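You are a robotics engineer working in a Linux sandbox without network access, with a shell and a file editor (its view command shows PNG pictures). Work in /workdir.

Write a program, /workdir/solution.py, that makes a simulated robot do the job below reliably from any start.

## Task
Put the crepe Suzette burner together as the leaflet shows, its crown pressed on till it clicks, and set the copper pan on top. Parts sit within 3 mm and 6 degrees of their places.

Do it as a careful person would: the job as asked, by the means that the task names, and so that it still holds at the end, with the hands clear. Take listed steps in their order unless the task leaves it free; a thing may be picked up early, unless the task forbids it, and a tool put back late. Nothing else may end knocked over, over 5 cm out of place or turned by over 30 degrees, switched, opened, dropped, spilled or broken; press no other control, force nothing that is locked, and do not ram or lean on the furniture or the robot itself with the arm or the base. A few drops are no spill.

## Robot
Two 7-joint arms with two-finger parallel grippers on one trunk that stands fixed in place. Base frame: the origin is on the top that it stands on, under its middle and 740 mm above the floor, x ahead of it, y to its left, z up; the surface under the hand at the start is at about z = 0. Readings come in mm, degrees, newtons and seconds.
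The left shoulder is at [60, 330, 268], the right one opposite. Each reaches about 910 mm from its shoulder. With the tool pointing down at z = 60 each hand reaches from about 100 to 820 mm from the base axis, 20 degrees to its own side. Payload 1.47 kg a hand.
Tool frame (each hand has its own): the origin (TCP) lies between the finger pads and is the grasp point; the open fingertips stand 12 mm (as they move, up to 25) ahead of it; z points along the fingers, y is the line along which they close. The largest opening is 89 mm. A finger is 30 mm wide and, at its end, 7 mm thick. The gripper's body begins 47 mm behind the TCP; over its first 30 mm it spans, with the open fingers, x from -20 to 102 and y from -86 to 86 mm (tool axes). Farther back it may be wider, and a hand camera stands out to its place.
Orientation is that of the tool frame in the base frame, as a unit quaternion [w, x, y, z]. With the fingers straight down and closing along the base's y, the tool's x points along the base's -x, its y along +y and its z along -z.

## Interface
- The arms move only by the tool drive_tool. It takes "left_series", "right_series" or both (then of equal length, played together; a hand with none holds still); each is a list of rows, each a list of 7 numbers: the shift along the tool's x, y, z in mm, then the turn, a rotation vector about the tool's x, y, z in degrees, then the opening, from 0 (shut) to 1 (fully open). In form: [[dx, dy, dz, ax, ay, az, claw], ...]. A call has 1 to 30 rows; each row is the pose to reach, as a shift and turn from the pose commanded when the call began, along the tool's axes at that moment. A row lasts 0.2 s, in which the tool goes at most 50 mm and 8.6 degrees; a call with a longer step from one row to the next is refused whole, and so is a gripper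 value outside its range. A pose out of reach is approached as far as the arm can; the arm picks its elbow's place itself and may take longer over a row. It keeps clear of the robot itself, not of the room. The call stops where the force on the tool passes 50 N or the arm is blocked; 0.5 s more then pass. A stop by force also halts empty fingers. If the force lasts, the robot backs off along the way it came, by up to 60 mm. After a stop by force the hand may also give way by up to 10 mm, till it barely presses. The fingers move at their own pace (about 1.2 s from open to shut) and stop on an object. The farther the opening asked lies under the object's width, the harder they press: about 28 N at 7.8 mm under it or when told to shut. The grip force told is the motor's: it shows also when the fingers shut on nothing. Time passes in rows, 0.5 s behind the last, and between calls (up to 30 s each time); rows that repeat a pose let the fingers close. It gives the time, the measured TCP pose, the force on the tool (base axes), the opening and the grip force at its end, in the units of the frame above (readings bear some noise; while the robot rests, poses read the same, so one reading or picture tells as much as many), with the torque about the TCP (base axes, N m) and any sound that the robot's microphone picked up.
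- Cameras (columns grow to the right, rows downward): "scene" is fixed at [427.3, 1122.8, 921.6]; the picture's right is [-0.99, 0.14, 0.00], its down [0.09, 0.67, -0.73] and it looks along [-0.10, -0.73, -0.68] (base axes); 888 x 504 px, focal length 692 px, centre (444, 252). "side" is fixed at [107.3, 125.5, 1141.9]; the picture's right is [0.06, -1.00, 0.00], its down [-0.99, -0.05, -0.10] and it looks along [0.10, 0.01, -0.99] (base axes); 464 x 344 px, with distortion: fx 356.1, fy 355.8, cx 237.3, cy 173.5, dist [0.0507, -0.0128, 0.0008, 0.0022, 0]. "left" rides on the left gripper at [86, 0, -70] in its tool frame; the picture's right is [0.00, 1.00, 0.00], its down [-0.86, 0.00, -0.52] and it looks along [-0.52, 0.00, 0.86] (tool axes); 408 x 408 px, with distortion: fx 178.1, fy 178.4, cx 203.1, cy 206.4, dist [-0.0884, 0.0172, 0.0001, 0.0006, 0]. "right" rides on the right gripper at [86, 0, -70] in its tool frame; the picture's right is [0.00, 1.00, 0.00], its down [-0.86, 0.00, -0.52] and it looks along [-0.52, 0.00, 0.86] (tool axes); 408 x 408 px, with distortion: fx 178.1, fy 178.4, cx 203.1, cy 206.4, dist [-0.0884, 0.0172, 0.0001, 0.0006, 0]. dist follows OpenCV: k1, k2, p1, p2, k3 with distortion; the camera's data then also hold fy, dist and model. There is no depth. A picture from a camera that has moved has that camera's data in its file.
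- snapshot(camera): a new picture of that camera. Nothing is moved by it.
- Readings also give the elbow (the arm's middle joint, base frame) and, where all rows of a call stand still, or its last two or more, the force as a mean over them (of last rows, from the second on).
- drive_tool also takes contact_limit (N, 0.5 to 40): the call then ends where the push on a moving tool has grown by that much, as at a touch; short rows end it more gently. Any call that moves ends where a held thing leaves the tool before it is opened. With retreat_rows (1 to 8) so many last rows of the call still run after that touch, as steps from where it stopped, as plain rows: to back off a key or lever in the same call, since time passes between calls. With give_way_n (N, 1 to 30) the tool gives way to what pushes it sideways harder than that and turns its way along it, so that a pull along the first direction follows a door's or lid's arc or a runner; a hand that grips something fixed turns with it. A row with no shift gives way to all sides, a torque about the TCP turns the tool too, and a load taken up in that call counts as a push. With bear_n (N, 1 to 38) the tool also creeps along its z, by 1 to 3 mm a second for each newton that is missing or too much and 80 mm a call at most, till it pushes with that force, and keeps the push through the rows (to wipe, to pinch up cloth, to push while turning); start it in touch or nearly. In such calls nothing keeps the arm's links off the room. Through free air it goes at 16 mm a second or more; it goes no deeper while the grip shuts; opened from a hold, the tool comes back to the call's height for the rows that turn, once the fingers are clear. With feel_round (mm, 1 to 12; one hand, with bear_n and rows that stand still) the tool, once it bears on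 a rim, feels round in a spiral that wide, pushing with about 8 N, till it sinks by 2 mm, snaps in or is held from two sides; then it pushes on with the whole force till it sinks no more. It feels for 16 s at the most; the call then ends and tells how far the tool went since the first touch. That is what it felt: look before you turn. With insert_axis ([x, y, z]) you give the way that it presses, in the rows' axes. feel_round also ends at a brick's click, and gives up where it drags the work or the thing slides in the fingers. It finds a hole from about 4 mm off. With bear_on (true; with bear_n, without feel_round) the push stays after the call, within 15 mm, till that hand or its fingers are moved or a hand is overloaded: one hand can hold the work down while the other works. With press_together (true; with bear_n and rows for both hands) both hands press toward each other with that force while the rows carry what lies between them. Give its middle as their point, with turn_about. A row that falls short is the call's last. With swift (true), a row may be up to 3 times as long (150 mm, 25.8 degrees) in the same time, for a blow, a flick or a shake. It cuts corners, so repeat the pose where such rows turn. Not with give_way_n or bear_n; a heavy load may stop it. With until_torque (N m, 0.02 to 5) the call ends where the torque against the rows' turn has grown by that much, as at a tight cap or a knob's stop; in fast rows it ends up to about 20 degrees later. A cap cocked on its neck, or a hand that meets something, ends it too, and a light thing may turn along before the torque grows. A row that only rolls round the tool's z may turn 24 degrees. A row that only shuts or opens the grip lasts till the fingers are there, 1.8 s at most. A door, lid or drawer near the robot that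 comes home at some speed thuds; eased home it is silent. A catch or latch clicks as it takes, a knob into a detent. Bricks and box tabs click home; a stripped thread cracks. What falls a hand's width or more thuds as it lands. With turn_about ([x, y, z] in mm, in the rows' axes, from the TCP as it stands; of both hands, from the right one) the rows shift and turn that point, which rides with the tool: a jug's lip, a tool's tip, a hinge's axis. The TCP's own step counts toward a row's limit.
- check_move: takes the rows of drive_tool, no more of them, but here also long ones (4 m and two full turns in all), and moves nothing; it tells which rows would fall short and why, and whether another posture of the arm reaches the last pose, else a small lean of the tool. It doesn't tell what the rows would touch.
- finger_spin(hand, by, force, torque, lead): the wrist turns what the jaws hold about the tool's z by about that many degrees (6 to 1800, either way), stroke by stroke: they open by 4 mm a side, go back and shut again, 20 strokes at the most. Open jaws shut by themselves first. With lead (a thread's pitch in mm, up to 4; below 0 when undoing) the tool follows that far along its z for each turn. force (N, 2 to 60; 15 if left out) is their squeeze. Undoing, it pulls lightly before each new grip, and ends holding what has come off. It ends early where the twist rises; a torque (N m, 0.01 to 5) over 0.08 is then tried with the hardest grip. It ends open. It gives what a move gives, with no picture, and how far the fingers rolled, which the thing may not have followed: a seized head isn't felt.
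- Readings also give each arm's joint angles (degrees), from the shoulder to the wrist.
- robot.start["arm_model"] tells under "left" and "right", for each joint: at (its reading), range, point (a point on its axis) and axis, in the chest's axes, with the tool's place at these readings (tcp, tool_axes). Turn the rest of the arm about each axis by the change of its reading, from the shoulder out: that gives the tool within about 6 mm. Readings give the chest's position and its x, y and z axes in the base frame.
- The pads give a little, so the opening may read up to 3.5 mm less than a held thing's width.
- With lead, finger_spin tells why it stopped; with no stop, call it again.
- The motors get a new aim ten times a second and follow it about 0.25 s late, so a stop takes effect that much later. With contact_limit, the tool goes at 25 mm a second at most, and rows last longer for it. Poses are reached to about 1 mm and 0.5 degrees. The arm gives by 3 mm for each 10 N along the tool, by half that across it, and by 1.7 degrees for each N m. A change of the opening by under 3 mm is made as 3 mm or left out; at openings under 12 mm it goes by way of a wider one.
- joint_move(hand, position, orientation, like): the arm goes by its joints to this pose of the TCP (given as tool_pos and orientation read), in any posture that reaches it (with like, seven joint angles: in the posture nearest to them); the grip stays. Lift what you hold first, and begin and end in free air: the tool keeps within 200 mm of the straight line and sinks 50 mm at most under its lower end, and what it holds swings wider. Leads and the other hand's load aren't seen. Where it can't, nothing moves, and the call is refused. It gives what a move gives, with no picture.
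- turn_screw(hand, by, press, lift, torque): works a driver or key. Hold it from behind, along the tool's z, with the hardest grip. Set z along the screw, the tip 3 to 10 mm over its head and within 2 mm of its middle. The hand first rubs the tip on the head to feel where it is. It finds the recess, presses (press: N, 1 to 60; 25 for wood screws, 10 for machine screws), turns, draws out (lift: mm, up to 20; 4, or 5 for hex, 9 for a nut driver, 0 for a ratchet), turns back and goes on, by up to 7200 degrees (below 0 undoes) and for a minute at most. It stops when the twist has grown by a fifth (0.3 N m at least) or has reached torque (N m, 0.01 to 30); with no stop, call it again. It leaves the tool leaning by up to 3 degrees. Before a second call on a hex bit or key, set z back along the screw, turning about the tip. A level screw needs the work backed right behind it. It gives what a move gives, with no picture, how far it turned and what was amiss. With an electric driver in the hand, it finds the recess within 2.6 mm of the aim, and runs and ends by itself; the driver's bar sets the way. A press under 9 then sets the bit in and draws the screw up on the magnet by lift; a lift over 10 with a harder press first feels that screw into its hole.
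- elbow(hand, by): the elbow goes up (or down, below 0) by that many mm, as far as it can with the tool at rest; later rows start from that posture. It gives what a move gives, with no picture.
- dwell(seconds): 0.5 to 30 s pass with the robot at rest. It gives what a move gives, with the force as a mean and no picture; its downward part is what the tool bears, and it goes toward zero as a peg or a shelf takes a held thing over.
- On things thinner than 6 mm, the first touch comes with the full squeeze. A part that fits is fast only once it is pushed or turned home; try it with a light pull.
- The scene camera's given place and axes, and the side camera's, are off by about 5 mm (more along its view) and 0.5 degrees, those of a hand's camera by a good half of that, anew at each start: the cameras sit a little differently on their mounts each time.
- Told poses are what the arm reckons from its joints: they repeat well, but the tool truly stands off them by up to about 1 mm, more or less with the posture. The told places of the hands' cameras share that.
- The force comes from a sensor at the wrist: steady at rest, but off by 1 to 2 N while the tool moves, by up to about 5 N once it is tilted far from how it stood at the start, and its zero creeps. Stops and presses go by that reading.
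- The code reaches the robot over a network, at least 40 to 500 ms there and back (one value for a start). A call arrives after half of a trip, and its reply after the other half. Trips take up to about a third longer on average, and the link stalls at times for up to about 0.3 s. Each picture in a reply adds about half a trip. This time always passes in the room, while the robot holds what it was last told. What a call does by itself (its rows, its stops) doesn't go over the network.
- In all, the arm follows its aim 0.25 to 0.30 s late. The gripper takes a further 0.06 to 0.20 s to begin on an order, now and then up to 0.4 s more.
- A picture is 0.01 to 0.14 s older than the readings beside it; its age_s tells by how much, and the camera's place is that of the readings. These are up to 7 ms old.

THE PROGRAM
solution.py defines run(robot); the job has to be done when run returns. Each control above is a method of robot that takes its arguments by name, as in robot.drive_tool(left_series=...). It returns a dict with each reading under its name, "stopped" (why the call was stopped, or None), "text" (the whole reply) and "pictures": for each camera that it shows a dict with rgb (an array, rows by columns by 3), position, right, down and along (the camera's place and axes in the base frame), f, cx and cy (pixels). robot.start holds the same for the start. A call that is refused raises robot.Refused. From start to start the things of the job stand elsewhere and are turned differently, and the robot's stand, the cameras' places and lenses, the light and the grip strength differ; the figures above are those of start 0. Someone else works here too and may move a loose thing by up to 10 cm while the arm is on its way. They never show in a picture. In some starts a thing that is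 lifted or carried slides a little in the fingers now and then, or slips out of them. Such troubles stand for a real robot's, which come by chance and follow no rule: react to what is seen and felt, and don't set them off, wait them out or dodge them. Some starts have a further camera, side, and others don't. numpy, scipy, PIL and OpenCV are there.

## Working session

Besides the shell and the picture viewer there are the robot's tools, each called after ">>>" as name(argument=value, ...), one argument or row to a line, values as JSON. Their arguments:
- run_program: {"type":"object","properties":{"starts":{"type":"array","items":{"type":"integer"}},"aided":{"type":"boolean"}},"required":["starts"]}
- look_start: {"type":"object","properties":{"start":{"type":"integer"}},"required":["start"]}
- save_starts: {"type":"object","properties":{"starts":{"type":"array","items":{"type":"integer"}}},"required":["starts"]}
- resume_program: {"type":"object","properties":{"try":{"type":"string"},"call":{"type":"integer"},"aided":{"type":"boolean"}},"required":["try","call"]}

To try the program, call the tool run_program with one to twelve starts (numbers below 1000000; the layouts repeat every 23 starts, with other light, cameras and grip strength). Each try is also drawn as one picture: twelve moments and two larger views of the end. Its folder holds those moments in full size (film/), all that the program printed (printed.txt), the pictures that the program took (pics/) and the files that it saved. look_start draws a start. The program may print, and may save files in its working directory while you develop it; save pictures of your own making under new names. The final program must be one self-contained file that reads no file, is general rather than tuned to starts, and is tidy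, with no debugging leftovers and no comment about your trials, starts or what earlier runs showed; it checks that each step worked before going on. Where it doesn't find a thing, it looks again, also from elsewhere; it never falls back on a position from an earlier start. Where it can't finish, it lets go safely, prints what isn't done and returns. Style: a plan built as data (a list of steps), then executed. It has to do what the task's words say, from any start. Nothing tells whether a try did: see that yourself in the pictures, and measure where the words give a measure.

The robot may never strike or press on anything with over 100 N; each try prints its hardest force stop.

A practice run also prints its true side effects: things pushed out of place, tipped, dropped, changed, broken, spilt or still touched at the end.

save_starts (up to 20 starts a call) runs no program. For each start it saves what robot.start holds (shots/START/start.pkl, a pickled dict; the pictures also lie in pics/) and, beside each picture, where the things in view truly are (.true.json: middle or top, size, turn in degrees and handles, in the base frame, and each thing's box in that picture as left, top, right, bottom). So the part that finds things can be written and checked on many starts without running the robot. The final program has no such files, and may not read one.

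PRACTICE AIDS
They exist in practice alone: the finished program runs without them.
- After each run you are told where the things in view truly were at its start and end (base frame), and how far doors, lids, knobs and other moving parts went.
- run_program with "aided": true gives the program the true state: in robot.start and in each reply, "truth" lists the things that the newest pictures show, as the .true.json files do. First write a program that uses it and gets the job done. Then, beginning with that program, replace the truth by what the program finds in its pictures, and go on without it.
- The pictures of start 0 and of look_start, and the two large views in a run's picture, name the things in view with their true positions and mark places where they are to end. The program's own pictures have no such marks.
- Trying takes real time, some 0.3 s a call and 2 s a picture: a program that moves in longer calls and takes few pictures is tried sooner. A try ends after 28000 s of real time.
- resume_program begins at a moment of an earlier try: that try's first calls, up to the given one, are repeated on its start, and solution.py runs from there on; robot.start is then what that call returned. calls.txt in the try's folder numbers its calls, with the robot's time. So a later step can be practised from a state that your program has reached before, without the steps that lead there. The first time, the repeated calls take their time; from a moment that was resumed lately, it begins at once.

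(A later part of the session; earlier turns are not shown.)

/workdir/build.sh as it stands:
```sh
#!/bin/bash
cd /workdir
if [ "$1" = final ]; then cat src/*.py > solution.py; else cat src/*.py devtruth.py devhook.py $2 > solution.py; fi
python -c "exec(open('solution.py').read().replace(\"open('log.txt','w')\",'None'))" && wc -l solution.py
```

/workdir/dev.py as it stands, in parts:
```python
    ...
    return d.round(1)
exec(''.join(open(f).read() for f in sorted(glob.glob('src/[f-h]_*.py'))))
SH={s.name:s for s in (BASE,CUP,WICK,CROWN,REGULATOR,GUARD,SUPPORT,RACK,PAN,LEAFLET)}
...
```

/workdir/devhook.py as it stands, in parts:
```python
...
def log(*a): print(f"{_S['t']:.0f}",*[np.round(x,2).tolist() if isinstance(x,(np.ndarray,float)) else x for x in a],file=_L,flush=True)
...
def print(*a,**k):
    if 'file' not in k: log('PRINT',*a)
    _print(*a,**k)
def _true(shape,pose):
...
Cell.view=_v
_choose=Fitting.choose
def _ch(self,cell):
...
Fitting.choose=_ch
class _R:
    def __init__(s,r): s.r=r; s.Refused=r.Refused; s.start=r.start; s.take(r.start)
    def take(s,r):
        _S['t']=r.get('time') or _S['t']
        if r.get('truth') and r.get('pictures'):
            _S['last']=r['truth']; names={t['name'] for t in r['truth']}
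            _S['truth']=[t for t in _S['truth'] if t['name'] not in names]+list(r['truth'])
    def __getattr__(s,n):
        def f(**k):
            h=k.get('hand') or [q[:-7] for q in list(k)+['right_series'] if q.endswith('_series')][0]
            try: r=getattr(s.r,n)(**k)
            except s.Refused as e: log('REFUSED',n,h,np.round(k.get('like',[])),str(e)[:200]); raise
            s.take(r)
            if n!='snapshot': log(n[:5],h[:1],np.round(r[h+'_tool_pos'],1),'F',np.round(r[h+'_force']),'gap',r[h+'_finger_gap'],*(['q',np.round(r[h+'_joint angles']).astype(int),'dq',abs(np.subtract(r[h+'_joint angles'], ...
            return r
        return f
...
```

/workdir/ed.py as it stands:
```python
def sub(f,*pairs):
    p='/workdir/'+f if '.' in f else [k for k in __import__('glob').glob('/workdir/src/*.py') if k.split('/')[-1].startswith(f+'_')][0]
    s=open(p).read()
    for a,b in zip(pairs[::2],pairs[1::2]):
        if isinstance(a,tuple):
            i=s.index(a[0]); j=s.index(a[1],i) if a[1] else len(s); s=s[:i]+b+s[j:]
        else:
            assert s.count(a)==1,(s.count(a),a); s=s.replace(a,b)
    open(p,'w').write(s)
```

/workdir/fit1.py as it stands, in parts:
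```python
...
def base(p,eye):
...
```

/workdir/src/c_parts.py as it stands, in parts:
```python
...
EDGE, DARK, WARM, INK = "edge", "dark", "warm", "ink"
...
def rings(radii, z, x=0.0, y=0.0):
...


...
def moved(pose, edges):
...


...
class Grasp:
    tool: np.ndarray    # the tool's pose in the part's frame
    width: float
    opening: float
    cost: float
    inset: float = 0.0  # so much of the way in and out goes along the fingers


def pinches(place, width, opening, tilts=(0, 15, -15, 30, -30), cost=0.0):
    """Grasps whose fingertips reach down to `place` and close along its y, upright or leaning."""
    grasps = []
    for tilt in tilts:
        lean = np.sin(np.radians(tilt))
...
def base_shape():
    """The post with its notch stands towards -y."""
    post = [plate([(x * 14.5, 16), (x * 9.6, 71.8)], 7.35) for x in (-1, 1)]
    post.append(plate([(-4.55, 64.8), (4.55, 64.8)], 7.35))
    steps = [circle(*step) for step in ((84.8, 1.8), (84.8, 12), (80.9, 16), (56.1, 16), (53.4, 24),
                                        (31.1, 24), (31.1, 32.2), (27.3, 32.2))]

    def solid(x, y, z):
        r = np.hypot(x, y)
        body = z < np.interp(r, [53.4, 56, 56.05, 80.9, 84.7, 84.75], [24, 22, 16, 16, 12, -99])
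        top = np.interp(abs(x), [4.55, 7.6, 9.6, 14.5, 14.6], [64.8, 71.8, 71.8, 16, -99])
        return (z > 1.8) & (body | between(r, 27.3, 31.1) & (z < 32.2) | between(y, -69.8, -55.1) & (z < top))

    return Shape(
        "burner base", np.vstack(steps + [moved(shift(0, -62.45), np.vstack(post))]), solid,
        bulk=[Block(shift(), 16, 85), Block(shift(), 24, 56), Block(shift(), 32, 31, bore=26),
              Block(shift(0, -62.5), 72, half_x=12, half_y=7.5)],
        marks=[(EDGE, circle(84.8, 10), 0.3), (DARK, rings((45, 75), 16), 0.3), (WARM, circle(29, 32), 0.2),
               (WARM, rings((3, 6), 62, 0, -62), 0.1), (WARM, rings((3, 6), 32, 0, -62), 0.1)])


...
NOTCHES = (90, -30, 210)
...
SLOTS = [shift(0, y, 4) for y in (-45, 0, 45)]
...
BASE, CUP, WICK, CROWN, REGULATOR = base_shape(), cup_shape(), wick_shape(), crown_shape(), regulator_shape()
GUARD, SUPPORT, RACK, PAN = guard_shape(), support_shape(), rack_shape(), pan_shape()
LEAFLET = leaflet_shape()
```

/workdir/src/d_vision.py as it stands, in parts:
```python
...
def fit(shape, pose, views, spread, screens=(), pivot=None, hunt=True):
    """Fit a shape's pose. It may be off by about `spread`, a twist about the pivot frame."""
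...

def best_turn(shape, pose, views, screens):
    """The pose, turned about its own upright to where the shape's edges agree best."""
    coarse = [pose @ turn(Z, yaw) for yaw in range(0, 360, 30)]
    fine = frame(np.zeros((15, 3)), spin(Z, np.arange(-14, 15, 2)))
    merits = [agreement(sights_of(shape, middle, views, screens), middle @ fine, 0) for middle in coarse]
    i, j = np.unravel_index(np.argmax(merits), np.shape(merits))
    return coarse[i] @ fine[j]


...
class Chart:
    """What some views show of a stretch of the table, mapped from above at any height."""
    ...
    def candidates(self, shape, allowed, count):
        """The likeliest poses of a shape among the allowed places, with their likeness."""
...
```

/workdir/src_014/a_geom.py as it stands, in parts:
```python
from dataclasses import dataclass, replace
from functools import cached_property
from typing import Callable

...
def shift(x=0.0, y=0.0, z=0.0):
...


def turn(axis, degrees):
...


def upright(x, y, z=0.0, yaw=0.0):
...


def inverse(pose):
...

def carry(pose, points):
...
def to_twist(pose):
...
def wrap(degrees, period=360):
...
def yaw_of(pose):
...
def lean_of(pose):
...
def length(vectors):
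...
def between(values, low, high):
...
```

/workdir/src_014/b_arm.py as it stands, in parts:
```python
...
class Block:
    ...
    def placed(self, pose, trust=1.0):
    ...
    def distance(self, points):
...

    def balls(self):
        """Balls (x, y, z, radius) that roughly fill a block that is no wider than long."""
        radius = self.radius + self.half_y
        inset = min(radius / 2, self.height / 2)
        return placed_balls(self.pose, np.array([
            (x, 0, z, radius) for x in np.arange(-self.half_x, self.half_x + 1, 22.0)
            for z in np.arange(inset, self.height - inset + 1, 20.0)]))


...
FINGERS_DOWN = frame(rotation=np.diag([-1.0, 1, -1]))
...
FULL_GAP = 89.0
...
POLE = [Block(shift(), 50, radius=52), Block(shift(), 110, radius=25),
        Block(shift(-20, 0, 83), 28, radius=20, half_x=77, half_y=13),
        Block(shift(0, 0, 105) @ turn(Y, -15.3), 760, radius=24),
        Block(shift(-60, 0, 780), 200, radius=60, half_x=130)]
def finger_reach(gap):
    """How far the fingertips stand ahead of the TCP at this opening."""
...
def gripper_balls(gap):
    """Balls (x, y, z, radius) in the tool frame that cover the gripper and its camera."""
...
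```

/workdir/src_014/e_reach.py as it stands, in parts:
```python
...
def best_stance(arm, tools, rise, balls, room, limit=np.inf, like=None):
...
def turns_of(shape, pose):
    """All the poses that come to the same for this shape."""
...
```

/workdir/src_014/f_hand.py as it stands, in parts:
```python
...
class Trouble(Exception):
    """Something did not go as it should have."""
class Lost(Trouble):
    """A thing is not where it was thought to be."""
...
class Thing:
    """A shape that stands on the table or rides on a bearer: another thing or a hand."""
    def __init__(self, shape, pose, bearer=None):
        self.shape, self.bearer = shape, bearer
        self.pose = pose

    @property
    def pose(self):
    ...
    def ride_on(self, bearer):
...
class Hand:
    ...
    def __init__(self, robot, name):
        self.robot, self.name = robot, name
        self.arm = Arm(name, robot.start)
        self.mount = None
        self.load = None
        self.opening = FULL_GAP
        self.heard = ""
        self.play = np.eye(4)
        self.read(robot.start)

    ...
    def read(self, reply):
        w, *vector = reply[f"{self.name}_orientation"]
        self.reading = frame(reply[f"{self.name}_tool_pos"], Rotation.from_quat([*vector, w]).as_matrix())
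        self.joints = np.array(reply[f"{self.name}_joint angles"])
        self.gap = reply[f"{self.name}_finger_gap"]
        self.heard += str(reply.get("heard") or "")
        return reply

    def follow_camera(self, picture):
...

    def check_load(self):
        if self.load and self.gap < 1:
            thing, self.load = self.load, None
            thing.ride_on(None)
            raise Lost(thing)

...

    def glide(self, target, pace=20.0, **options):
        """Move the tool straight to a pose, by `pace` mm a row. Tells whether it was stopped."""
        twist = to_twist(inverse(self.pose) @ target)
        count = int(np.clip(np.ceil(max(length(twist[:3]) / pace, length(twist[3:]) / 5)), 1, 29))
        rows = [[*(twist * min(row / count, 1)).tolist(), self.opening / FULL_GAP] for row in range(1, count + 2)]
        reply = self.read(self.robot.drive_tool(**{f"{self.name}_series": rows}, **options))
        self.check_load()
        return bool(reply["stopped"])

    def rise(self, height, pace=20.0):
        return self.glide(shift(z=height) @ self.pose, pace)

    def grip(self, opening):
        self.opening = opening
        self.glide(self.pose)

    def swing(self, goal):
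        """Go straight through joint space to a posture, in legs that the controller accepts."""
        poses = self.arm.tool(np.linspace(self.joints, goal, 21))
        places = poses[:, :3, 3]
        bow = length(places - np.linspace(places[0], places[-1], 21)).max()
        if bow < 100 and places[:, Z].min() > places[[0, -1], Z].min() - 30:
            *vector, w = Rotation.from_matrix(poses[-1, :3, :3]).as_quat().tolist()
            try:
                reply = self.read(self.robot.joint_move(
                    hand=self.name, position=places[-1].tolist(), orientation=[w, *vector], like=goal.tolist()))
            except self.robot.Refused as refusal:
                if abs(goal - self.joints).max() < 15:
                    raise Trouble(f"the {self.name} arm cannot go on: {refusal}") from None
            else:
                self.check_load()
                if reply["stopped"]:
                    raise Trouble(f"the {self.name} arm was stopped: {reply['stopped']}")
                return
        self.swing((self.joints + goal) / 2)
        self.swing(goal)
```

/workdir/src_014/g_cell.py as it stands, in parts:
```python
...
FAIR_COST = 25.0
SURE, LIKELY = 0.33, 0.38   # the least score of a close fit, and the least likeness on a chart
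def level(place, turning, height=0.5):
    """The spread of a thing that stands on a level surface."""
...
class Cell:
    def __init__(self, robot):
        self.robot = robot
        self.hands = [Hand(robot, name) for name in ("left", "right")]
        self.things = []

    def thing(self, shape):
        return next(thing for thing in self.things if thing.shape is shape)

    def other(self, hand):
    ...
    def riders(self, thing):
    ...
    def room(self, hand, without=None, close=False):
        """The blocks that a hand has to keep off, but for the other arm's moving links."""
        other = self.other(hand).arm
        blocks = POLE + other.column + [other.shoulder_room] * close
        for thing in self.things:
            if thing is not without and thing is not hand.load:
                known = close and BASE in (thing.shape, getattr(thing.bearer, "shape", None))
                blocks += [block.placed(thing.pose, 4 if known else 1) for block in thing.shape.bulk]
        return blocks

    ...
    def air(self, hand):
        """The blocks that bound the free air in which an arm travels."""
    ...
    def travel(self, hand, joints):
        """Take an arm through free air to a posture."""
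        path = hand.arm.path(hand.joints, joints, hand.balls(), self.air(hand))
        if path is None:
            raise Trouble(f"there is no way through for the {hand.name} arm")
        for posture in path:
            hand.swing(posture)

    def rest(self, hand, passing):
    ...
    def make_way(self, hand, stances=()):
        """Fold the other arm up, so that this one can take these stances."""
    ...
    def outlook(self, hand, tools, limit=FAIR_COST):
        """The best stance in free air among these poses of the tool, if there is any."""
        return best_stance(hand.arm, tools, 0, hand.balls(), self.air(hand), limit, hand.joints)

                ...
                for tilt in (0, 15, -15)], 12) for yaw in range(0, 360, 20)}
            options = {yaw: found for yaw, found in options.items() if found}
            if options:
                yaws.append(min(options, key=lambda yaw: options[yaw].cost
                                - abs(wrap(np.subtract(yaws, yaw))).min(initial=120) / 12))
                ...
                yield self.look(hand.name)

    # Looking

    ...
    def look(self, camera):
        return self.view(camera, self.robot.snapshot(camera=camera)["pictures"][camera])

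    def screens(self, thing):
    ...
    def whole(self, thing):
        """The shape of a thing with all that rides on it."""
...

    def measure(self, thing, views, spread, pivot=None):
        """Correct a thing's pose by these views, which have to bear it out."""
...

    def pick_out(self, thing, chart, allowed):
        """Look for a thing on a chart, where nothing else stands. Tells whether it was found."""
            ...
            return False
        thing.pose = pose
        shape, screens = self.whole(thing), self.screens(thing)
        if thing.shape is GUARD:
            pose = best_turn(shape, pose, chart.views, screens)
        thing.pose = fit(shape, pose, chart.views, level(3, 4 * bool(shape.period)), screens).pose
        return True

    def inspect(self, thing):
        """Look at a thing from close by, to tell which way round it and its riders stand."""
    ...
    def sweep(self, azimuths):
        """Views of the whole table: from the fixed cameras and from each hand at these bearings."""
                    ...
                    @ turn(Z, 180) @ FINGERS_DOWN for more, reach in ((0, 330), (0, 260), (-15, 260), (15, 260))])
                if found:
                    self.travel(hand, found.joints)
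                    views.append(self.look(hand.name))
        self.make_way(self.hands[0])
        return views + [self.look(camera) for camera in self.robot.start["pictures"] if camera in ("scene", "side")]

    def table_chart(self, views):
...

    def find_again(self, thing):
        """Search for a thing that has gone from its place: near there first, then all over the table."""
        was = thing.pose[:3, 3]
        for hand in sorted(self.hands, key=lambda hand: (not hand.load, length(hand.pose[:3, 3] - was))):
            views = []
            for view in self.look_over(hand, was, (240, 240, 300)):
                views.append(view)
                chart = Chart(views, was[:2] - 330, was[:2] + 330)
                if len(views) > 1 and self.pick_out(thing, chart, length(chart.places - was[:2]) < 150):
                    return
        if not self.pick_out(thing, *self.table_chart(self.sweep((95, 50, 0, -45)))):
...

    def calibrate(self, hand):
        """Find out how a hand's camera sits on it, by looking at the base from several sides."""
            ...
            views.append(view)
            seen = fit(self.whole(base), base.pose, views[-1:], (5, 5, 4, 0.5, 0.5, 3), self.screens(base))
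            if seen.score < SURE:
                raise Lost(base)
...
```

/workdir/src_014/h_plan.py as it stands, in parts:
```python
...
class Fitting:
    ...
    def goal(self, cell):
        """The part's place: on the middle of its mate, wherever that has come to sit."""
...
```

```bash
cd /workdir && python - <<'E'
from ed import sub
sub('f',
'''        self.shape, self.bearer = shape, bearer
        self.pose = pose
''','''        self.shape, self.bearer = shape, bearer
        self.pose = pose
        self.fitted = False
''',
'''        self.load = None
        self.opening = FULL_GAP
''','''        self.load, self.load_gap = None, 0.0
        self.opening = FULL_GAP
        self.free_height = 0.0   # the height at which it last left the free air
''',
'''        self.heard += str(reply.get("heard") or "")
        return reply
''','''        self.heard += reply.get("heard") or ""
''',
('    def check_load(self):','    def balls(self):'),'''    def command(self, control, **arguments):
        """Call one of the robot's controls. Gives the reason why it was stopped, if it was."""
        reply = control(**arguments)
        self.read(reply)
        if self.load and (self.gap < self.load_gap / 2 or "left the tool" in (reply["stopped"] or "")):
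            thing, self.load = self.load, None
            thing.ride_on(None)
            raise Lost(thing)
        return reply["stopped"]

''',
('    def glide(self','    def grip(self'),'''    def glide(self, target, pace=20.0, **options):
        """Move the tool straight to a pose, by `pace` mm a row."""
        twist = to_twist(inverse(self.pose) @ target)
        count = int(np.clip(np.ceil(max(length(twist[:3]) / pace, length(twist[3:]) / 5)), 1, 29))
        rows = [[*(twist * min(row / count, 1)).tolist(), self.opening / FULL_GAP] for row in range(1, count + 2)]
        self.command(self.robot.drive_tool, **{f"{self.name}_series": rows}, **options)

    def rise(self, height):
        self.glide(shift(z=height) @ self.pose, 12 if self.load else 20)

    def withdraw(self):
        """Go straight back up into the free air."""
        if self.pose[Z, 3] < self.free_height - 5:
            self.rise(self.free_height - self.pose[Z, 3])

''',
('                reply = self.read(self.robot.joint_move(','            except self.robot'),'''                stopped = self.command(self.robot.joint_move, hand=self.name, position=places[-1].tolist(),
                                       orientation=[w, *vector], like=goal.tolist())
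''',
('                self.check_load()\n                if reply','                return\n'),'''                if stopped:
                    raise Trouble(f"the {self.name} arm was stopped: {stopped}")
''')

sub('g',
'''        self.things = []

''','''        self.things = []
        self.doubted = set()

''',
'''        blocks = POLE + other.column + [other.shoulder_room] * close
''','''        blocks = POLE + other.column + [other.shoulder_room]
''',
'''        """Take an arm through free air to a posture."""
''','''        """Take an arm through free air to a posture."""
        hand.withdraw()
''',
'''        for posture in path:
            hand.swing(posture)
''','''        hand.free_height = 0.0
        for posture in path:
            hand.swing(posture)
        hand.free_height = hand.pose[Z, 3]
''',
'''        other = self.other(hand)
        rest = self.rest(other, [found''','''        other = self.other(hand)
        hand.withdraw()
        other.withdraw()
        rest = self.rest(other, [found''',
('        return best_stance(hand.arm, tools, 0','    # Looking'),'''        air = self.air(hand) + [replace(self.other(hand).arm.shoulder_room, least=-np.inf)]
        return best_stance(hand.arm, tools, 0, hand.balls(), air, limit, hand.joints)

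    def look_from(self, hand, joints):
        """The view of a hand's camera in this posture, or None if the arm cannot get there."""
        try:
            self.travel(hand, joints)
        except Lost:
            raise
        except Trouble:
            return None
        return self.look(hand.name)

    def look_over(self, hand, place, heights):
        """Views of a place by a hand's camera, from as many sides as there are heights."""
        self.make_way(hand)
        yaws = []
        for height in heights:
            options = {yaw: self.outlook(hand, [
                upright(*place[:2], height, yaw) @ shift(0.2 * height) @ turn(Y, tilt) @ FINGERS_DOWN
                for tilt in (0, 15, -15)], 12) for yaw in range(0, 360, 20)}
            merits = {yaw: abs(wrap(np.subtract(yaws, yaw))).min(initial=120) / 12 - found.cost
                      for yaw, found in options.items() if found}
            for yaw in sorted(merits, key=merits.get, reverse=True)[:3]:
                view = self.look_from(hand, options[yaw].joints)
                if view:
                    yaws.append(yaw)
                    yield view
                    break

''',
'''        return self.view(camera, self.robot.snapshot(camera=camera)["pictures"][camera])
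''','''        return self.view(camera, self.robot.snapshot(camera=camera)["pictures"][camera])
''',
('    def measure(self','    def pick_out('),'''    def match(self, thing, views, spread):
        """Fit a thing, with its riders, to these views."""
        pose = thing.pose if thing.bearer else upright(*thing.pose[:2, 3], 0, yaw_of(thing.pose))
        spread = np.multiply(spread, (1, 1, 1, 1, 1, bool(thing.shape.period)))
        return fit(self.whole(thing), pose, views, spread, self.screens(thing))

    def measure(self, thing, views, *spreads):
        """Correct a thing's pose by these views, within the first spread that bears it out well."""
        found = plainest([self.match(thing, views, spread) for spread in spreads])
        if found.score < SURE:
            raise Lost(thing)
        thing.pose = found.pose

    def check_around(self, thing, view):
        """Make sure that the neighbours of a thing have not been moved."""
        for near in self.things:
            if (not near.bearer and near.shape is not LEAFLET and near not in self.doubted
                    and near not in (thing, thing.bearer) and length((near.pose - thing.pose)[:2, 3]) < 260):
                found = self.match(near, [view], level(4, 4))
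                if found.score < SURE / 2 and found.extent > 80:
                    self.doubted.add(near)
                    raise Lost(near)

''',
'''        thing.pose = pose
        shape, screens = self.whole(thing), self.screens(thing)
        if thing.shape is GUARD:
            pose = best_turn(shape, pose, chart.views, screens)
        thing.pose = fit(shape, pose, chart.views, level(3, 4 * bool(shape.period)), screens).pose
''','''        thing.pose = min(turns_of(thing.shape, pose), key=lambda turned: abs(yaw_of(inverse(thing.pose) @ turned)))
        if GUARD in [part.shape for part in [thing] + self.riders(thing)]:
            thing.pose = best_turn(self.whole(thing), thing.pose, chart.views, self.screens(thing))
        thing.pose = self.match(thing, chart.views, level(3, 4)).pose
''',
'''                if found:
                    self.travel(hand, found.joints)
                    views.append(self.look(hand.name))
        self.make_way(self.hands[0])
        return views + [self.look(camera) for camera in self.robot.start["pictures"] if camera in ("scene", "side")]
''','''                views.append(found and self.look_from(hand, found.joints))
        self.make_way(self.hands[0])
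        views += [self.look(camera) for camera in self.robot.start["pictures"] if camera in ("scene", "side")]
        return [view for view in views if view]
''',
('    def find_again(self','        was = thing.pose'),'''    def find_again(self, thing):
        """Find a thing that has gone from its place, and which way round it stands."""
        thing = thing.bearer or thing
        self.search(thing)
        if thing.shape in (GUARD, RACK):
            self.inspect(thing)

    def search(self, thing):
        """Look for a thing near its last place first, then all over the table."""
''',
'''            seen = fit(self.whole(base), base.pose, views[-1:], (5, 5, 4, 0.5, 0.5, 3), self.screens(base))
''','''            seen = self.match(base, views[-1:], (5, 5, 4, 0.5, 0.5, 3))
''')
sub('d','''def best_turn(''','''def plainest(fits):
    """The first of some ever freer fits that is about as good as the best."""
    best = max(found.score for found in fits)
    return next(found for found in fits if found.score > best - 0.07)


def best_turn(''')
sub('c','''               (WARM, rings((3, 6), 62, 0, -62), 0.1), (WARM, rings((3, 6), 32, 0, -62), 0.1)])
''','''               (WARM, rings((3, 6), 62, 0, -62), 0.1), (WARM, rings((3, 6), 32, 0, -62), 0.1)],
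        grasps=[grasp for yaw in (90, -90) for grasp in pinches(upright(0, 0, 26, yaw), 62, 80, [0])])
''',
'''    inset: float = 0.0  # so much of the way in and out goes along the fingers
''','''    inset: float = 0.0  # so much of the way in and out goes along the fingers

    def balls(self):
        """The open gripper's bulk at the grasp and on its way there along the fingers."""
        balls = gripper_balls(self.opening)
        return np.vstack([balls, balls - (0, 0, self.inset, 0)]) if self.inset else balls
''')
E
grep -n "pinches(" src/c_parts.py
```

```text
63:def pinches(place, width, opening, tilts=(0, 15, -15, 30, -30), cost=0.0):
128:        grasps=[grasp for yaw in (90, -90) for grasp in pinches(upright(0, 0, 26, yaw), 62, 80, [0])])
141:        drums=[Block(shift(z=2), 33, 25)], period=0, grasps=pinches(shift(z=12), 50, 70))
154:        period=0, grasps=pinches(shift(z=35), 14, 34))
166:        drums=[Block(shift(z=1), 12, 29)], period=0, grasps=pinches(shift(z=2.5), 58, 78))
181:    grasps = pinches(upright(100, 0, 3, 180), 16, 36) + pinches(upright(100, 0, 3, 0), 16, 36, cost=4)
183:        grasps += pinches(upright(0, 0, 4.8, yaw), 23.1, 40, cost=4)
214:              for grasp in pinches(turn(Z, angle + offset) @ upright(57.7, 0, 60, way), 5, 26, (0, 15, -15))]
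232:    grasps = pinches(upright(21, 0, 24, 180), 8, 22) + pinches(upright(-22, 0, 25, 0), 8, 22, cost=0.5)
233:    grasps += [grasp for yaw in (0, 180) for grasp in pinches(upright(0, 0, 33, yaw), 8, 22, cost=4)]
269:              pinches(turn(Z, angle) @ on_wall @ turn(Z, way), 3, 12, [0], 3 - 3 * np.cos(np.radians(angle)))]
```

```bash
cd /workdir && python - <<'E'
from ed import sub
sub('c',('    def balls(self):\n        """The open','def pinches'),'''    @property
    def release(self):
        return min(self.opening, self.width + 12)

    def balls(self, gap):
        """The gripper's bulk at the grasp and on its way there along the fingers."""
        balls = gripper_balls(gap)
        return np.vstack([balls, balls - (0, 0, self.inset, 0)]) if self.inset else balls


''')
E
cat > src/h_hold.py <<'E'


# ----------------------------------------------------------------------------
# Handling a part
# ----------------------------------------------------------------------------

LIFT = 110.0        # parts are lifted this high before they are carried
CLOSE_LOOK = 45.0   # the last look at a part is taken from this far above its grasp
TOUCH = 8.0         # N, the push that counts as a touch
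HOME = 4.0          # a part that stops no higher than this over its place has gone in
IN_FINGERS = np.array([1.5, 0.3, 1.5, 0.7, 2, 0.7])   # the spread of a held part, in the tool's axes
NUDGES = [(0, 0), (0, 0.9), (0, -0.9), (1.4, 0), (-1.4, 0), (0, 1.8), (0, -1.8), (2.8, 0), (-2.8, 0)]


@dataclass
class Hold:
    """One hand's dealings with one part, from taking it to letting it go."""

    cell: Cell
    hand: Hand
    part: Thing
    grasp: Grasp
    take: Stance
    put: Stance
    cost: float

    @classmethod
    def easiest(cls, cell, parts, place, hover, failed):
        """The hand, the part and the grasp that make for the easiest reach at both ends."""
        best = None
        for part, hand in product(parts, cell.hands):
            room = cell.room(hand, part, close=True)
            for grasp in sorted(part.shape.grasps, key=lambda grasp: grasp.cost):
                cost = grasp.cost + 2 * (hand.mount is None) + sum(
                    2 + 6 * (earlier.grasp is grasp) for earlier in failed if earlier.hand is hand)
                limit = (best.cost if best else 2 * FAIR_COST) - cost
                take = best_stance(hand.arm, [pose @ grasp.tool for pose in turns_of(part.shape, part.pose)],
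                                   LIFT, grasp.balls(grasp.opening), room, limit)
                put = take and best_stance(hand.arm, [pose @ grasp.tool for pose in turns_of(part.shape, place)],
                                           hover, grasp.balls(grasp.release), room, limit - take.cost)
                if put:
                    best = cls(cell, hand, part, grasp, take, put, cost + take.cost + put.cost)
        if best is None:
            raise Trouble(f"no hand can bring the {parts[0].shape.name} to its place")
        return best

    def seize(self):
        """Go to the part, look at it twice on the way down, and shut the fingers on it."""
        cell, hand, part, grasp = self.cell, self.hand, self.part, self.grasp
        if hand.mount is None:
            cell.calibrate(hand)
        if not part.shape.period:
            part.pose = self.take.tool @ inverse(grasp.tool)
        cell.make_way(hand, [self.take, self.put])
        hand.grip(grasp.opening)
        cell.travel(hand, self.take.joints)
        views = [cell.look(hand.name)]
        cell.measure(part.bearer or part, views, level(4, 3))
        cell.check_around(part, views[0])
        back = shift(z=-grasp.inset)
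        hand.glide(shift(z=0 if grasp.inset else CLOSE_LOOK) @ part.pose @ grasp.tool @ back, contact_limit=TOUCH)
        views.append(cell.look(hand.name))
        cell.measure(part, views[1:], level(1.5, 1.5))
        cell.measure(part, views, level(1, 1))
        hand.glide(part.pose @ grasp.tool, contact_limit=TOUCH)
        if length((hand.pose - part.pose @ grasp.tool)[:3, 3]) < 4:
            hand.grip(0)
            if abs(hand.gap - grasp.width) < 3.5:
                return
            hand.grip(grasp.opening)
        hand.glide(hand.pose @ back)
        raise Lost(part)

    def take_up(self):
        hand, part = self.hand, self.part
        self.seize()
        part.ride_on(hand)
        part.local[Y, 3] = inverse(self.grasp.tool)[Y, 3]
        hand.load, hand.load_gap = part, hand.gap
        self.look(IN_FINGERS * (0.5, 1, 0.2, 0.3, 0.3, 1))
        hand.rise(LIFT)
        self.look()

    def look(self, plain=IN_FINGERS * 0.05):
        """Take a view, and see from it how the part lies in the fingers: it may have swung or slid."""
        hand, part = self.hand, self.part
        view = self.cell.look(hand.name)
        pivot = hand.pose @ shift(z=finger_reach(hand.gap) - 10)
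        found = plainest([fit(part.shape, part.pose, [view], spread, self.cell.screens(part), pivot)
                          for spread in (plain, IN_FINGERS, IN_FINGERS * (3, 1, 3, 1, 3, 1))])
        if found.score < SURE:
            raise Trouble(f"it does not show how the {part.shape.name} lies in the fingers")
        part.pose = found.pose
        return view

    def set_down(self, place, hover, poise):
        """Carry the part over a place, line it up and lower it. Tells whether it went home."""
        cell, hand, part, grasp = self.cell, self.hand, self.part, self.grasp
        put = best_stance(hand.arm, [pose @ inverse(part.local) for pose in turns_of(part.shape, place.pose)], hover,
                          grasp.balls(grasp.release), cell.room(hand, close=True), 2 * FAIR_COST, hand.joints)
        if put is None:
            raise Trouble(f"the {hand.name} hand cannot reach the place")
        turned = turn(Z, yaw_of(inverse(place.pose) @ put.tool @ part.local))

        def aim(height, nudge=(0, 0)):
            return shift(z=height) @ place.pose @ shift(*nudge) @ turned @ inverse(part.local)

        def look(spread):
            view = self.look()
            if place.bearer:
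                cell.measure(place.bearer, [view], spread)

        cell.make_way(hand, [put])
        cell.travel(hand, put.joints)
        look(level(3, 2))
        for _ in range(3):
            hand.glide(aim(poise), contact_limit=TOUCH)
            look(level(1, 0.7))
            if length(to_twist(inverse(hand.pose) @ aim(poise))) < 1.5:
                break
        lowest, middle, nudges = np.inf, np.zeros(2), list(NUDGES)
        while nudges:
            nudge = middle + nudges.pop(0)
            if lowest < np.inf:
                hand.glide(aim(height + 4, nudge), pace=3)
            hand.glide(aim(-6, nudge), pace=3, contact_limit=TOUCH)
            self.look()
            height = part.pose[Z, 3] - place.pose[Z, 3]
            if height < HOME:
                return True
            if height < lowest - HOME:
                lowest, middle, nudges = height, nudge, NUDGES[1:]
        return False

    def let_go(self, bearer):
        hand, grasp = self.hand, self.grasp
        self.part.ride_on(bearer)
        hand.load = None
        hand.grip(grasp.release)
        if grasp.inset:
            hand.glide(hand.pose @ shift(z=-grasp.inset))
E
git mv 2>/dev/null; rm src/h_plan.py; cat > src/i_plan.py <<'E'


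# ----------------------------------------------------------------------------
# The steps of the job. Each can be begun again from wherever a trouble left it.
# ----------------------------------------------------------------------------

ATTEMPTS = 7
TOLERANCE, TURN_TOLERANCE = 2.7, 5.0
PAN_SEAT = shift(z=112)
CLICK = "snap"


class Step:
    def give_up(self, cell):
        """Leave things safe when the step cannot be done."""


class FindLeaflet(Step):
    """The leaflet and the wall behind it bound the space that the arms may use."""

    title = "find the leaflet"

    def do(self, cell):
        views = [cell.view(*shown) for shown in cell.robot.start["pictures"].items()]
        for nod in (20, -40, 20, None):
            chart = Chart(views, (-300, -1000), (1200, 1000), 6.0)
            allowed = between(length(chart.places), 300, 950) & (chart.places[..., X] > 0)
            pose, likeness = chart.candidates(LEAFLET, allowed, 1)[0]
            if likeness > 0.6:
                cell.things.append(Thing(LEAFLET, fit(LEAFLET, pose, views, level(5, 2, 2)).pose))
                return
            if nod:
                for hand in cell.hands:
                    hand.glide(hand.pose @ turn(Y, nod), contact_limit=TOUCH)
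                views += [cell.look(hand.name) for hand in cell.hands]
        raise Trouble("the leaflet is nowhere to be seen")


class FindParts(Step):
    title = "find the parts"

    def __init__(self):
        self.missing = [BASE, PAN, GUARD, RACK, CROWN, WICK, REGULATOR, CUP]
        self.bearings = cycle([(80, 15, -50), (110, 50, -20), (95, 30, -5)])
        self.views = []

    def do(self, cell):
        self.views += cell.sweep(next(self.bearings))
        chart, allowed = cell.table_chart(self.views)
        for shape in list(self.missing):
            thing = Thing(shape, np.eye(4))
            if cell.pick_out(thing, chart, allowed):
                cell.things.append(thing)
                self.missing.remove(shape)
        if self.missing:
            raise Trouble(f"the {self.missing[0].name} is nowhere to be seen")
        rack = cell.thing(RACK)
        cell.things += [Thing(SUPPORT, rack.pose @ slot @ shift(2.5), rack) for slot in SLOTS]


@dataclass
class Inspect(Step):
    title: str
    shape: Shape

    def do(self, cell):
        cell.inspect(cell.thing(self.shape))


def handle_turn(cell, most, wanted):
    """The least turn, up to `most`, after which the pan's handle has the wanted room."""
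    blocks = POLE + [block for hand in cell.hands for block in hand.arm.column]
    blocks += [block.placed(cell.thing(LEAFLET).pose) for block in LEAFLET.bulk if block.least < 0]
    handle = PAN.edges[PAN.edges[:, X] > 95, :3]

    def room(yaw):
        points = carry(cell.thing(BASE).pose @ turn(Z, yaw) @ PAN_SEAT, handle)
        return min(wanted, *(block.distance(points).min() for block in blocks))

    return turn(Z, max(sorted(range(-most, most + 1, 4), key=abs), key=room))


class TurnBase(Step):
    """The leaflet shows which way the pan's handle points; if that way is barred, the base is turned a little."""

    title = "make room for the pan's handle"

    def __init__(self):
        self.tried = []

    def do(self, cell):
        base = cell.thing(BASE)
        if yaw_of(handle_turn(cell, 24, 10)) == 0:
            return
        needed = handle_turn(cell, 24, 18)
        hold = Hold.easiest(cell, [base], base.pose @ needed, LIFT, self.tried)
        self.tried.append(hold)
        hold.seize()
        base.ride_on(hold.hand)
        hold.hand.glide(base.pose @ needed @ inverse(base.local), contact_limit=2 * TOUCH)
        hold.let_go(None)
        hold.hand.withdraw()
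        cell.measure(base, [cell.look(hold.hand.name)], level(3, 3))


@dataclass
class Fitting(Step):
    """Take a part, set it in its place on the burner and see that it sits there."""

    title: str
    shape: Shape
    seat: np.ndarray  # its pose on the base
    mate: Shape       # the part that it has to fit
    hover: float      # it is brought to this height above its seat
    poise: float      # and lined up at this one

    def __post_init__(self):
        self.hold = self.origin = None
        self.failed = []

    def place(self, cell):
        """The part's place: on the middle of its mate, wherever that has come to sit."""
        base, mate = cell.thing(BASE), cell.thing(self.mate)
        middle = upright(*mate.pose[:2, 3], base.pose[Z, 3], yaw_of((mate if self.mate.period else base).pose))
        if self.shape is PAN:
            middle = middle @ handle_turn(cell, 180, 3)
        return Thing(self.shape, middle @ self.seat, base)

    def do(self, cell):
        try:
            if not self.hold or not self.hold.part.fitted:
                self.bring(cell)
            self.check(cell)
        except Lost:
            raise
        except Trouble:
            self.failed += [self.hold] if self.hold else []
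            self.give_up(cell)
            raise

    def bring(self, cell):
        if not self.hold or not self.hold.hand.load:
            parts = [self.hold.part] if self.hold else [
                thing for thing in cell.things if thing.shape is self.shape and not thing.fitted]
            self.hold = Hold.easiest(cell, parts, self.place(cell).pose, self.hover, self.failed)
            if self.hold.part.bearer is not cell.thing(BASE):
                self.origin = Thing(self.shape, self.hold.part.pose, self.hold.part.bearer)
            self.hold.take_up()
        self.hold.hand.heard = ""
        if not self.hold.set_down(self.place(cell), self.hover, self.poise):
            raise Trouble(f"the {self.shape.name} does not go in")
        self.hold.let_go(cell.thing(BASE))
        self.hold.part.pose, self.hold.part.fitted = self.place(cell).pose, True

    def check(self, cell):
        hand, part, base = self.hold.hand, self.hold.part, cell.thing(BASE)
        if hand.pose[Z, 3] < hand.free_height - CLOSE_LOOK:
            hand.rise(CLOSE_LOOK)
            views = [cell.look(hand.name)]
            hand.rise(self.hover - 10)
            views.append(cell.look(hand.name))
        else:
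            views = list(cell.look_over(hand, base.pose[:3, 3], (210, 210)))
        cell.measure(base, views, level(1, 0.7))
        found = plainest([cell.match(part, views, spread) for spread in (level(1, 1), (3, 3, 4, 4, 4, 4))])
        off = inverse(self.place(cell).pose) @ found.pose
        if found.score < SURE:
            raise Lost(part)
        part.pose = found.pose
        if (length(off[:2, 3]) > TOLERANCE or off[Z, 3] > HOME or lean_of(off) > TURN_TOLERANCE
                or self.shape.period and abs(yaw_of(off)) > TURN_TOLERANCE):
            part.fitted = False
            raise Trouble(f"the {self.shape.name} does not sit right")

    def give_up(self, cell):
        """Put the part back, if it is in the hand."""
        if self.hold and self.hold.hand.load:
            self.hold.set_down(self.origin, LIFT, 25)
            self.hold.let_go(self.origin.bearer)


class PressCrown(Step):
    """Push on the crown with the fingertips, one to each side of the stem, unless it has clicked."""

    title = "press the crown on till it clicks"
    gap = 26.0

    def do(self, cell):
        crown = cell.thing(CROWN)
        if not any(CLICK in hand.heard for hand in cell.hands):
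            self.press(cell, crown)
        crown.local[Z, 3] = 50

    def press(self, cell, crown):
        on_top = pinches(shift(z=14), self.gap, self.gap, [0])[0].tool
        options = [(best_stance(hand.arm, [pose @ on_top for pose in turns_of(CROWN, crown.pose)], 70,
                                gripper_balls(self.gap), cell.room(hand, crown, close=True), like=hand.joints), hand)
                   for hand in cell.hands if hand.mount is not None]
        found, hand = min(options, key=lambda option: option[0].cost if option[0] else np.inf)
        if not found:
            raise Trouble("no hand can reach the crown")
        crown.pose = found.tool @ inverse(on_top)
        cell.make_way(hand, [found])
        hand.grip(self.gap)
        cell.travel(hand, found.joints)
        cell.measure(crown.bearer, [cell.look(hand.name)], level(3, 2))
        hand.glide(shift(z=4) @ crown.pose @ on_top, contact_limit=TOUCH)
        for push in (20, 38):
            hand.glide(shift(z=-18) @ crown.pose @ on_top, pace=1, contact_limit=push)
            hand.glide(shift(z=4) @ crown.pose @ on_top)
            if CLICK in hand.heard:
                return
        raise Trouble("the crown has not clicked")


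class StandBack(Step):
    title = "take the hands away"

    def do(self, cell):
        for hand in cell.hands:
            cell.make_way(hand)


def build_plan():
    """The job, in the order of the leaflet's drawings."""
    return [
        FindLeaflet(),
        FindParts(),
        TurnBase(),
        Fitting("set the fuel cup in the base's ring", CUP, shift(z=24), BASE, hover=80, poise=16),
        Fitting("put the wick block in the cup", WICK, shift(z=28), CUP, hover=70, poise=38),
        Fitting("set the crown over the stem", CROWN, shift(z=52), WICK, hover=60, poise=36),
        PressCrown(),
        Fitting("lay the regulator on the crown", REGULATOR, upright(0, 0, 65, -90), WICK, hover=50, poise=26),
        Inspect("see where the wind guard has its window", GUARD),
        Fitting("set the wind guard over them", GUARD, shift(z=16), BASE, hover=95, poise=62),
        Inspect("see which way the pan supports face", RACK),
        *[Fitting(f"set pan support {number} in its notch", SUPPORT, turn(Z, notch) @ shift(58.5, 0, 70), GUARD,
                  hover=60, poise=37) for number, notch in enumerate(NOTCHES, 1)],
        Fitting("set the pan on top", PAN, PAN_SEAT, BASE, hover=65, poise=15),
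        StandBack(),
    ]


def carry_out(step, cell):
    """Do a step. After a trouble, look for whatever has gone astray and begin it again."""
    astray = None
    for _ in range(ATTEMPTS):
        try:
            if astray:
                cell.find_again(astray)
                astray = None
            step.do(cell)
            return True
        except Trouble as trouble:
            print(f"{step.title}: {trouble}")
            astray = trouble.thing if isinstance(trouble, Lost) else astray
    return False


def run(robot):
    cell, plan = Cell(robot), build_plan()
    for index, step in enumerate(plan):
        if not carry_out(step, cell):
            for wind_up in (step.give_up, StandBack().do):
                with suppress(Trouble):
                    wind_up(cell)
            print("Not done:", "; ".join(left.title for left in plan[index:]))
            return
    print("The burner is put together and the pan is on top.")
E
python - <<'E'
from ed import sub
sub('a','from dataclasses import dataclass, replace\nfrom functools import cached_property\n','from contextlib import suppress\nfrom dataclasses import dataclass, replace\nfrom functools import cached_property\nfrom itertools import cycle, product\n')
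sub('dev.py',"src/[f-h]_*.py","src/[f-i]_*.py")
sub('devhook.py',('_choose=Fitting.choose','class _R:'),'''_easiest=Hold.easiest.__func__
def _ea(cls,*a):
    c=_easiest(cls,*a); log('--- choice',c.hand.name,'cost',c.cost,'grasp',[id(g) for g in c.part.shape.grasps].index(id(c.grasp)),'tilt',180-lean_of(c.grasp.tool)); return c
Hold.easiest=classmethod(_ea)
_co=carry_out
def carry_out(step,cell):
    log('=====',step.title); r=_co(step,cell)
    if isinstance(step,Fitting) and r: log('DONE',step.shape.name.split()[-1],to_twist(inverse(step.seat)@step.hold.part.local).round(1),_true(step.shape,step.hold.part.pose),step.hold.hand.heard)
    return r
_plain=plainest
def plainest(fits):
    f=_plain(fits)
    if len(fits)>1: log('  plain',[k is f for k in fits].index(True))
    return f
_lk=Hold.look
def _l(self,*a):
    v=_lk(self,*a); log('  held z',self.part.pose[2,3],'off',to_twist(self.part.local@self.grasp.tool).round(1)); return v
Hold.look=_l
''',"if 'file' not in k: log('PRINT',*a)","if 'file' not in k: log('PRINT',*a); a=(' '.join(map(str,a))[:130],)")
E
./build.sh dev
```

```text
1857 solution.py
```

>>> run_program(
  starts=[0,1,3,14],
  aided=true,
)

```text
start 0: the program ran to its end; ended at 442 s after 262 calls; force stops 0; side effects: none; picture: runs/018_start0/film.png
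truly, at the start (base frame, mm): burner base middle [194.0, 187.0, 36.0], turned 8.0 degrees; fuel cup middle [195.0, 392.0, 18.0], turned -125.0 degrees; wick block middle [484.0, 403.0, 27.0], turned 21.0 degrees; flame regulator middle [446.0, 162.0, 8.0], turned -18.0 degrees; copper wind guard middle [138.0, -127.0, 42.0], turned 14.0 degrees; pan support middle [323.0, 493.0, 29.0], turned -92.0 degrees; pan support middle [368.0, 492.0, 29.0], turned -92.0 degrees; pan support middle [413.0, 490.0, 29.0], turned -92.0 degrees; copper pan middle [480.0, -332.0, 22.0], turned -15.0 degrees; burner crown middle [390.0, 322.0, 7.0], turned -42.0 degrees; slotted block middle [368.0, 490.0, 8.0], turned -92.0 degrees; leaflet middle [665.0, 36.0, 133.0], turned -90.0 degrees
truly, at the end (base frame, mm): burner base middle [194.0, 187.0, 36.0], turned 8.0 degrees; fuel cup middle [194.0, 187.0, 42.0], turned -177.0 degrees; wick block middle [195.0, 187.0, 55.0], turned -31.0 degrees; flame regulator middle [201.0, 140.0, 72.0], turned 7.0 degrees; copper wind guard middle [194.0, 188.0, 58.0], turned 8.0 degrees; pan support middle [150.0, 153.0, 95.0], turned -141.0 degrees; pan support middle [186.0, 243.0, 95.0], turned 98.0 degrees; pan support middle [246.0, 167.0, 95.0], turned -22.0 degrees; copper pan middle [249.0, 194.0, 134.0], turned 6.0 degrees; burner crown middle [194.0, 187.0, 57.0], turned -79.0 degrees; slotted block middle [368.0, 490.0, 8.0], turned -92.0 degrees
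lay the regulator on the crown: the flame regulator is not where it was
The burner is put together and the pan is on top.

start 1: the program ran to its end; ended at 239 s after 100 calls; force stops 0; side effects: none; picture: runs/018_start1/film.png
truly, at the start (base frame, mm): burner base middle [5.0, -162.0, 36.0], turned -77.0 degrees; fuel cup middle [136.0, 92.0, 18.0], turned 125.0 degrees; wick block middle [29.0, 226.0, 27.0], turned 169.0 degrees; flame regulator middle [316.0, -120.0, 8.0], turned -88.0 degrees; copper wind guard middle [244.0, -264.0, 42.0], turned -74.0 degrees; pan support middle [246.0, 141.0, 29.0], turned -126.0 degrees; pan support middle [283.0, 115.0, 29.0], turned -126.0 degrees; pan support middle [319.0, 88.0, 29.0], turned -126.0 degrees; copper pan middle [376.0, -622.0, 22.0], turned -128.0 degrees; burner crown middle [154.0, 212.0, 7.0], turned 148.0 degrees; leaflet middle [572.0, -154.0, 133.0], turned -90.0 degrees; can of fruit middle [607.0, -670.0, 58.0], turned -96.0 degrees; slotted block middle [281.0, 113.0, 8.0], turned -126.0 degrees
truly, at the end (base frame, mm): burner base middle [5.0, -162.0, 36.0], turned -77.0 degrees; fuel cup middle [5.0, -161.0, 42.0], turned -140.0 degrees; wick block middle [29.0, 226.0, 27.0], turned 169.0 degrees; flame regulator middle [316.0, -120.0, 8.0], turned -88.0 degrees; copper wind guard middle [244.0, -264.0, 42.0], turned -74.0 degrees; pan support middle [246.0, 141.0, 29.0], turned -126.0 degrees; pan support middle [283.0, 115.0, 29.0], turned -126.0 degrees; pan support middle [319.0, 88.0, 29.0], turned -126.0 degrees; copper pan middle [376.0, -622.0, 22.0], turned -128.0 degrees; burner crown middle [154.0, 212.0, 7.0], turned 148.0 degrees; slotted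 block middle [281.0, 113.0, 8.0], turned -126.0 degrees
make room for the pan's handle: the left hand cannot look at the base from enough sides
make room for the pan's handle: the left hand cannot look at the base from enough sides
put the wick block in the cup: there is no way through for the right arm
put the wick block in the cup: there is no way through for the right arm
put the wick block in the cup: the left hand cannot look at the base from enough sides
put the wick block in the cup: the right arm cannot go on: it found no way there; nothing moved
put the wick block in the cup: there is no way through for the right arm
put the wick block in the cup: there is no way through for the right arm
put the wick block in the cup: there is no way through for the right arm
Not done: put the wick block in the cup; set the crown over the stem; press the crown on till it clicks; lay the regulator on the

start 3: the program ran to its end; ended at 447 s after 254 calls; force stops 0; side effects: none; picture: runs/018_start3/film.png
truly, at the start (base frame, mm): burner base middle [254.0, 267.0, 36.0], turned -163.0 degrees; fuel cup middle [459.0, 190.0, 18.0], turned 117.0 degrees; wick block middle [302.0, 613.0, 27.0], turned 63.0 degrees; flame regulator middle [480.0, 327.0, 8.0], turned 150.0 degrees; copper wind guard middle [315.0, 61.0, 42.0], turned -1.0 degrees; pan support middle [291.0, 442.0, 29.0], turned -102.0 degrees; pan support middle [335.0, 433.0, 29.0], turned -102.0 degrees; pan support middle [379.0, 423.0, 29.0], turned -102.0 degrees; copper pan middle [499.0, -277.0, 22.0], turned -87.0 degrees; burner crown middle [143.0, 485.0, 7.0], turned 177.0 degrees; leaflet middle [661.0, 150.0, 133.0], turned -90.0 degrees
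truly, at the end (base frame, mm): burner base middle [254.0, 267.0, 36.0], turned -163.0 degrees; fuel cup middle [254.0, 267.0, 42.0], turned 163.0 degrees; wick block middle [255.0, 267.0, 55.0], turned 8.0 degrees; flame regulator middle [240.0, 313.0, 72.0], turned -163.0 degrees; copper wind guard middle [567.0, -90.0, 60.0], turned -15.0 degrees; pan support middle [291.0, 442.0, 29.0], turned -102.0 degrees; pan support middle [335.0, 433.0, 29.0], turned -102.0 degrees; pan support middle [379.0, 423.0, 29.0], turned -102.0 degrees; copper pan middle [499.0, -277.0, 22.0], turned -87.0 degrees; burner crown middle [254.0, 267.0, 57.0], turned 152.0 degrees; slotted block middle [334.0, 431.0, 8.0], turned -102.0 degrees
set the wind guard over them: the wind guard is not where it was
set the wind guard over them: the wind guard is not where it was
set the wind guard over them: the wind guard is not where it was
set the wind guard over them: the wind guard is not where it was
set the wind guard over them: the wind guard is not where it was
set the wind guard over them: the wind guard is not where it was
set the wind guard over them: the wind guard is not where it was
Not done: set the wind guard over them; see which way the pan supports face; set pan support 1 in its notch; set pan support 2 in

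start 14: the program ran to its end; ended at 592 s after 359 calls; force stops 0; side effects: none; picture: runs/018_start14/film.png
truly, at the start (base frame, mm): burner base middle [166.0, 57.0, 36.0], turned 95.0 degrees; fuel cup middle [184.0, 534.0, 18.0], turned -131.0 degrees; wick block middle [441.0, 298.0, 27.0], turned 12.0 degrees; flame regulator middle [286.0, 284.0, 8.0], turned 113.0 degrees; copper wind guard middle [184.0, -175.0, 42.0], turned -146.0 degrees; pan support middle [238.0, 415.0, 29.0], turned -79.0 degrees; pan support middle [282.0, 423.0, 29.0], turned -79.0 degrees; pan support middle [326.0, 432.0, 29.0], turned -79.0 degrees; copper pan middle [415.0, -330.0, 22.0], turned -89.0 degrees; burner crown middle [411.0, 179.0, 7.0], turned 117.0 degrees; leaflet middle [621.0, 115.0, 133.0], turned -88.0 degrees; slotted block middle [282.0, 421.0, 8.0], turned -79.0 degrees; can of fruit middle [657.0, -420.0, 58.0], turned -96.0 degrees
truly, at the end (base frame, mm): burner base middle [166.0, 57.0, 36.0], turned 95.0 degrees; fuel cup middle [166.0, 57.0, 42.0], turned 142.0 degrees; wick block middle [166.0, 57.0, 55.0], turned -47.0 degrees; flame regulator middle [214.0, 61.0, 72.0], turned 95.0 degrees; copper wind guard middle [165.0, 58.0, 58.0], turned 94.0 degrees; pan support middle [197.0, 11.0, 95.0], turned -55.0 degrees; pan support middle [190.0, 109.0, 95.0], turned 64.0 degrees; pan support middle [109.0, 53.0, 95.0], turned -176.0 degrees; copper pan middle [162.0, 113.0, 134.0], turned 96.0 degrees; burner crown middle [166.0, 57.0, 57.0], turned 136.0 degrees; slotted block middle [283.0, 423.0, 8.0], turned -79.0 degrees
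put the wick block in the cup: the wick block does not sit right
set pan support 2 in its notch: the pan support does not go in
The burner is put together and the pan is on top.
```

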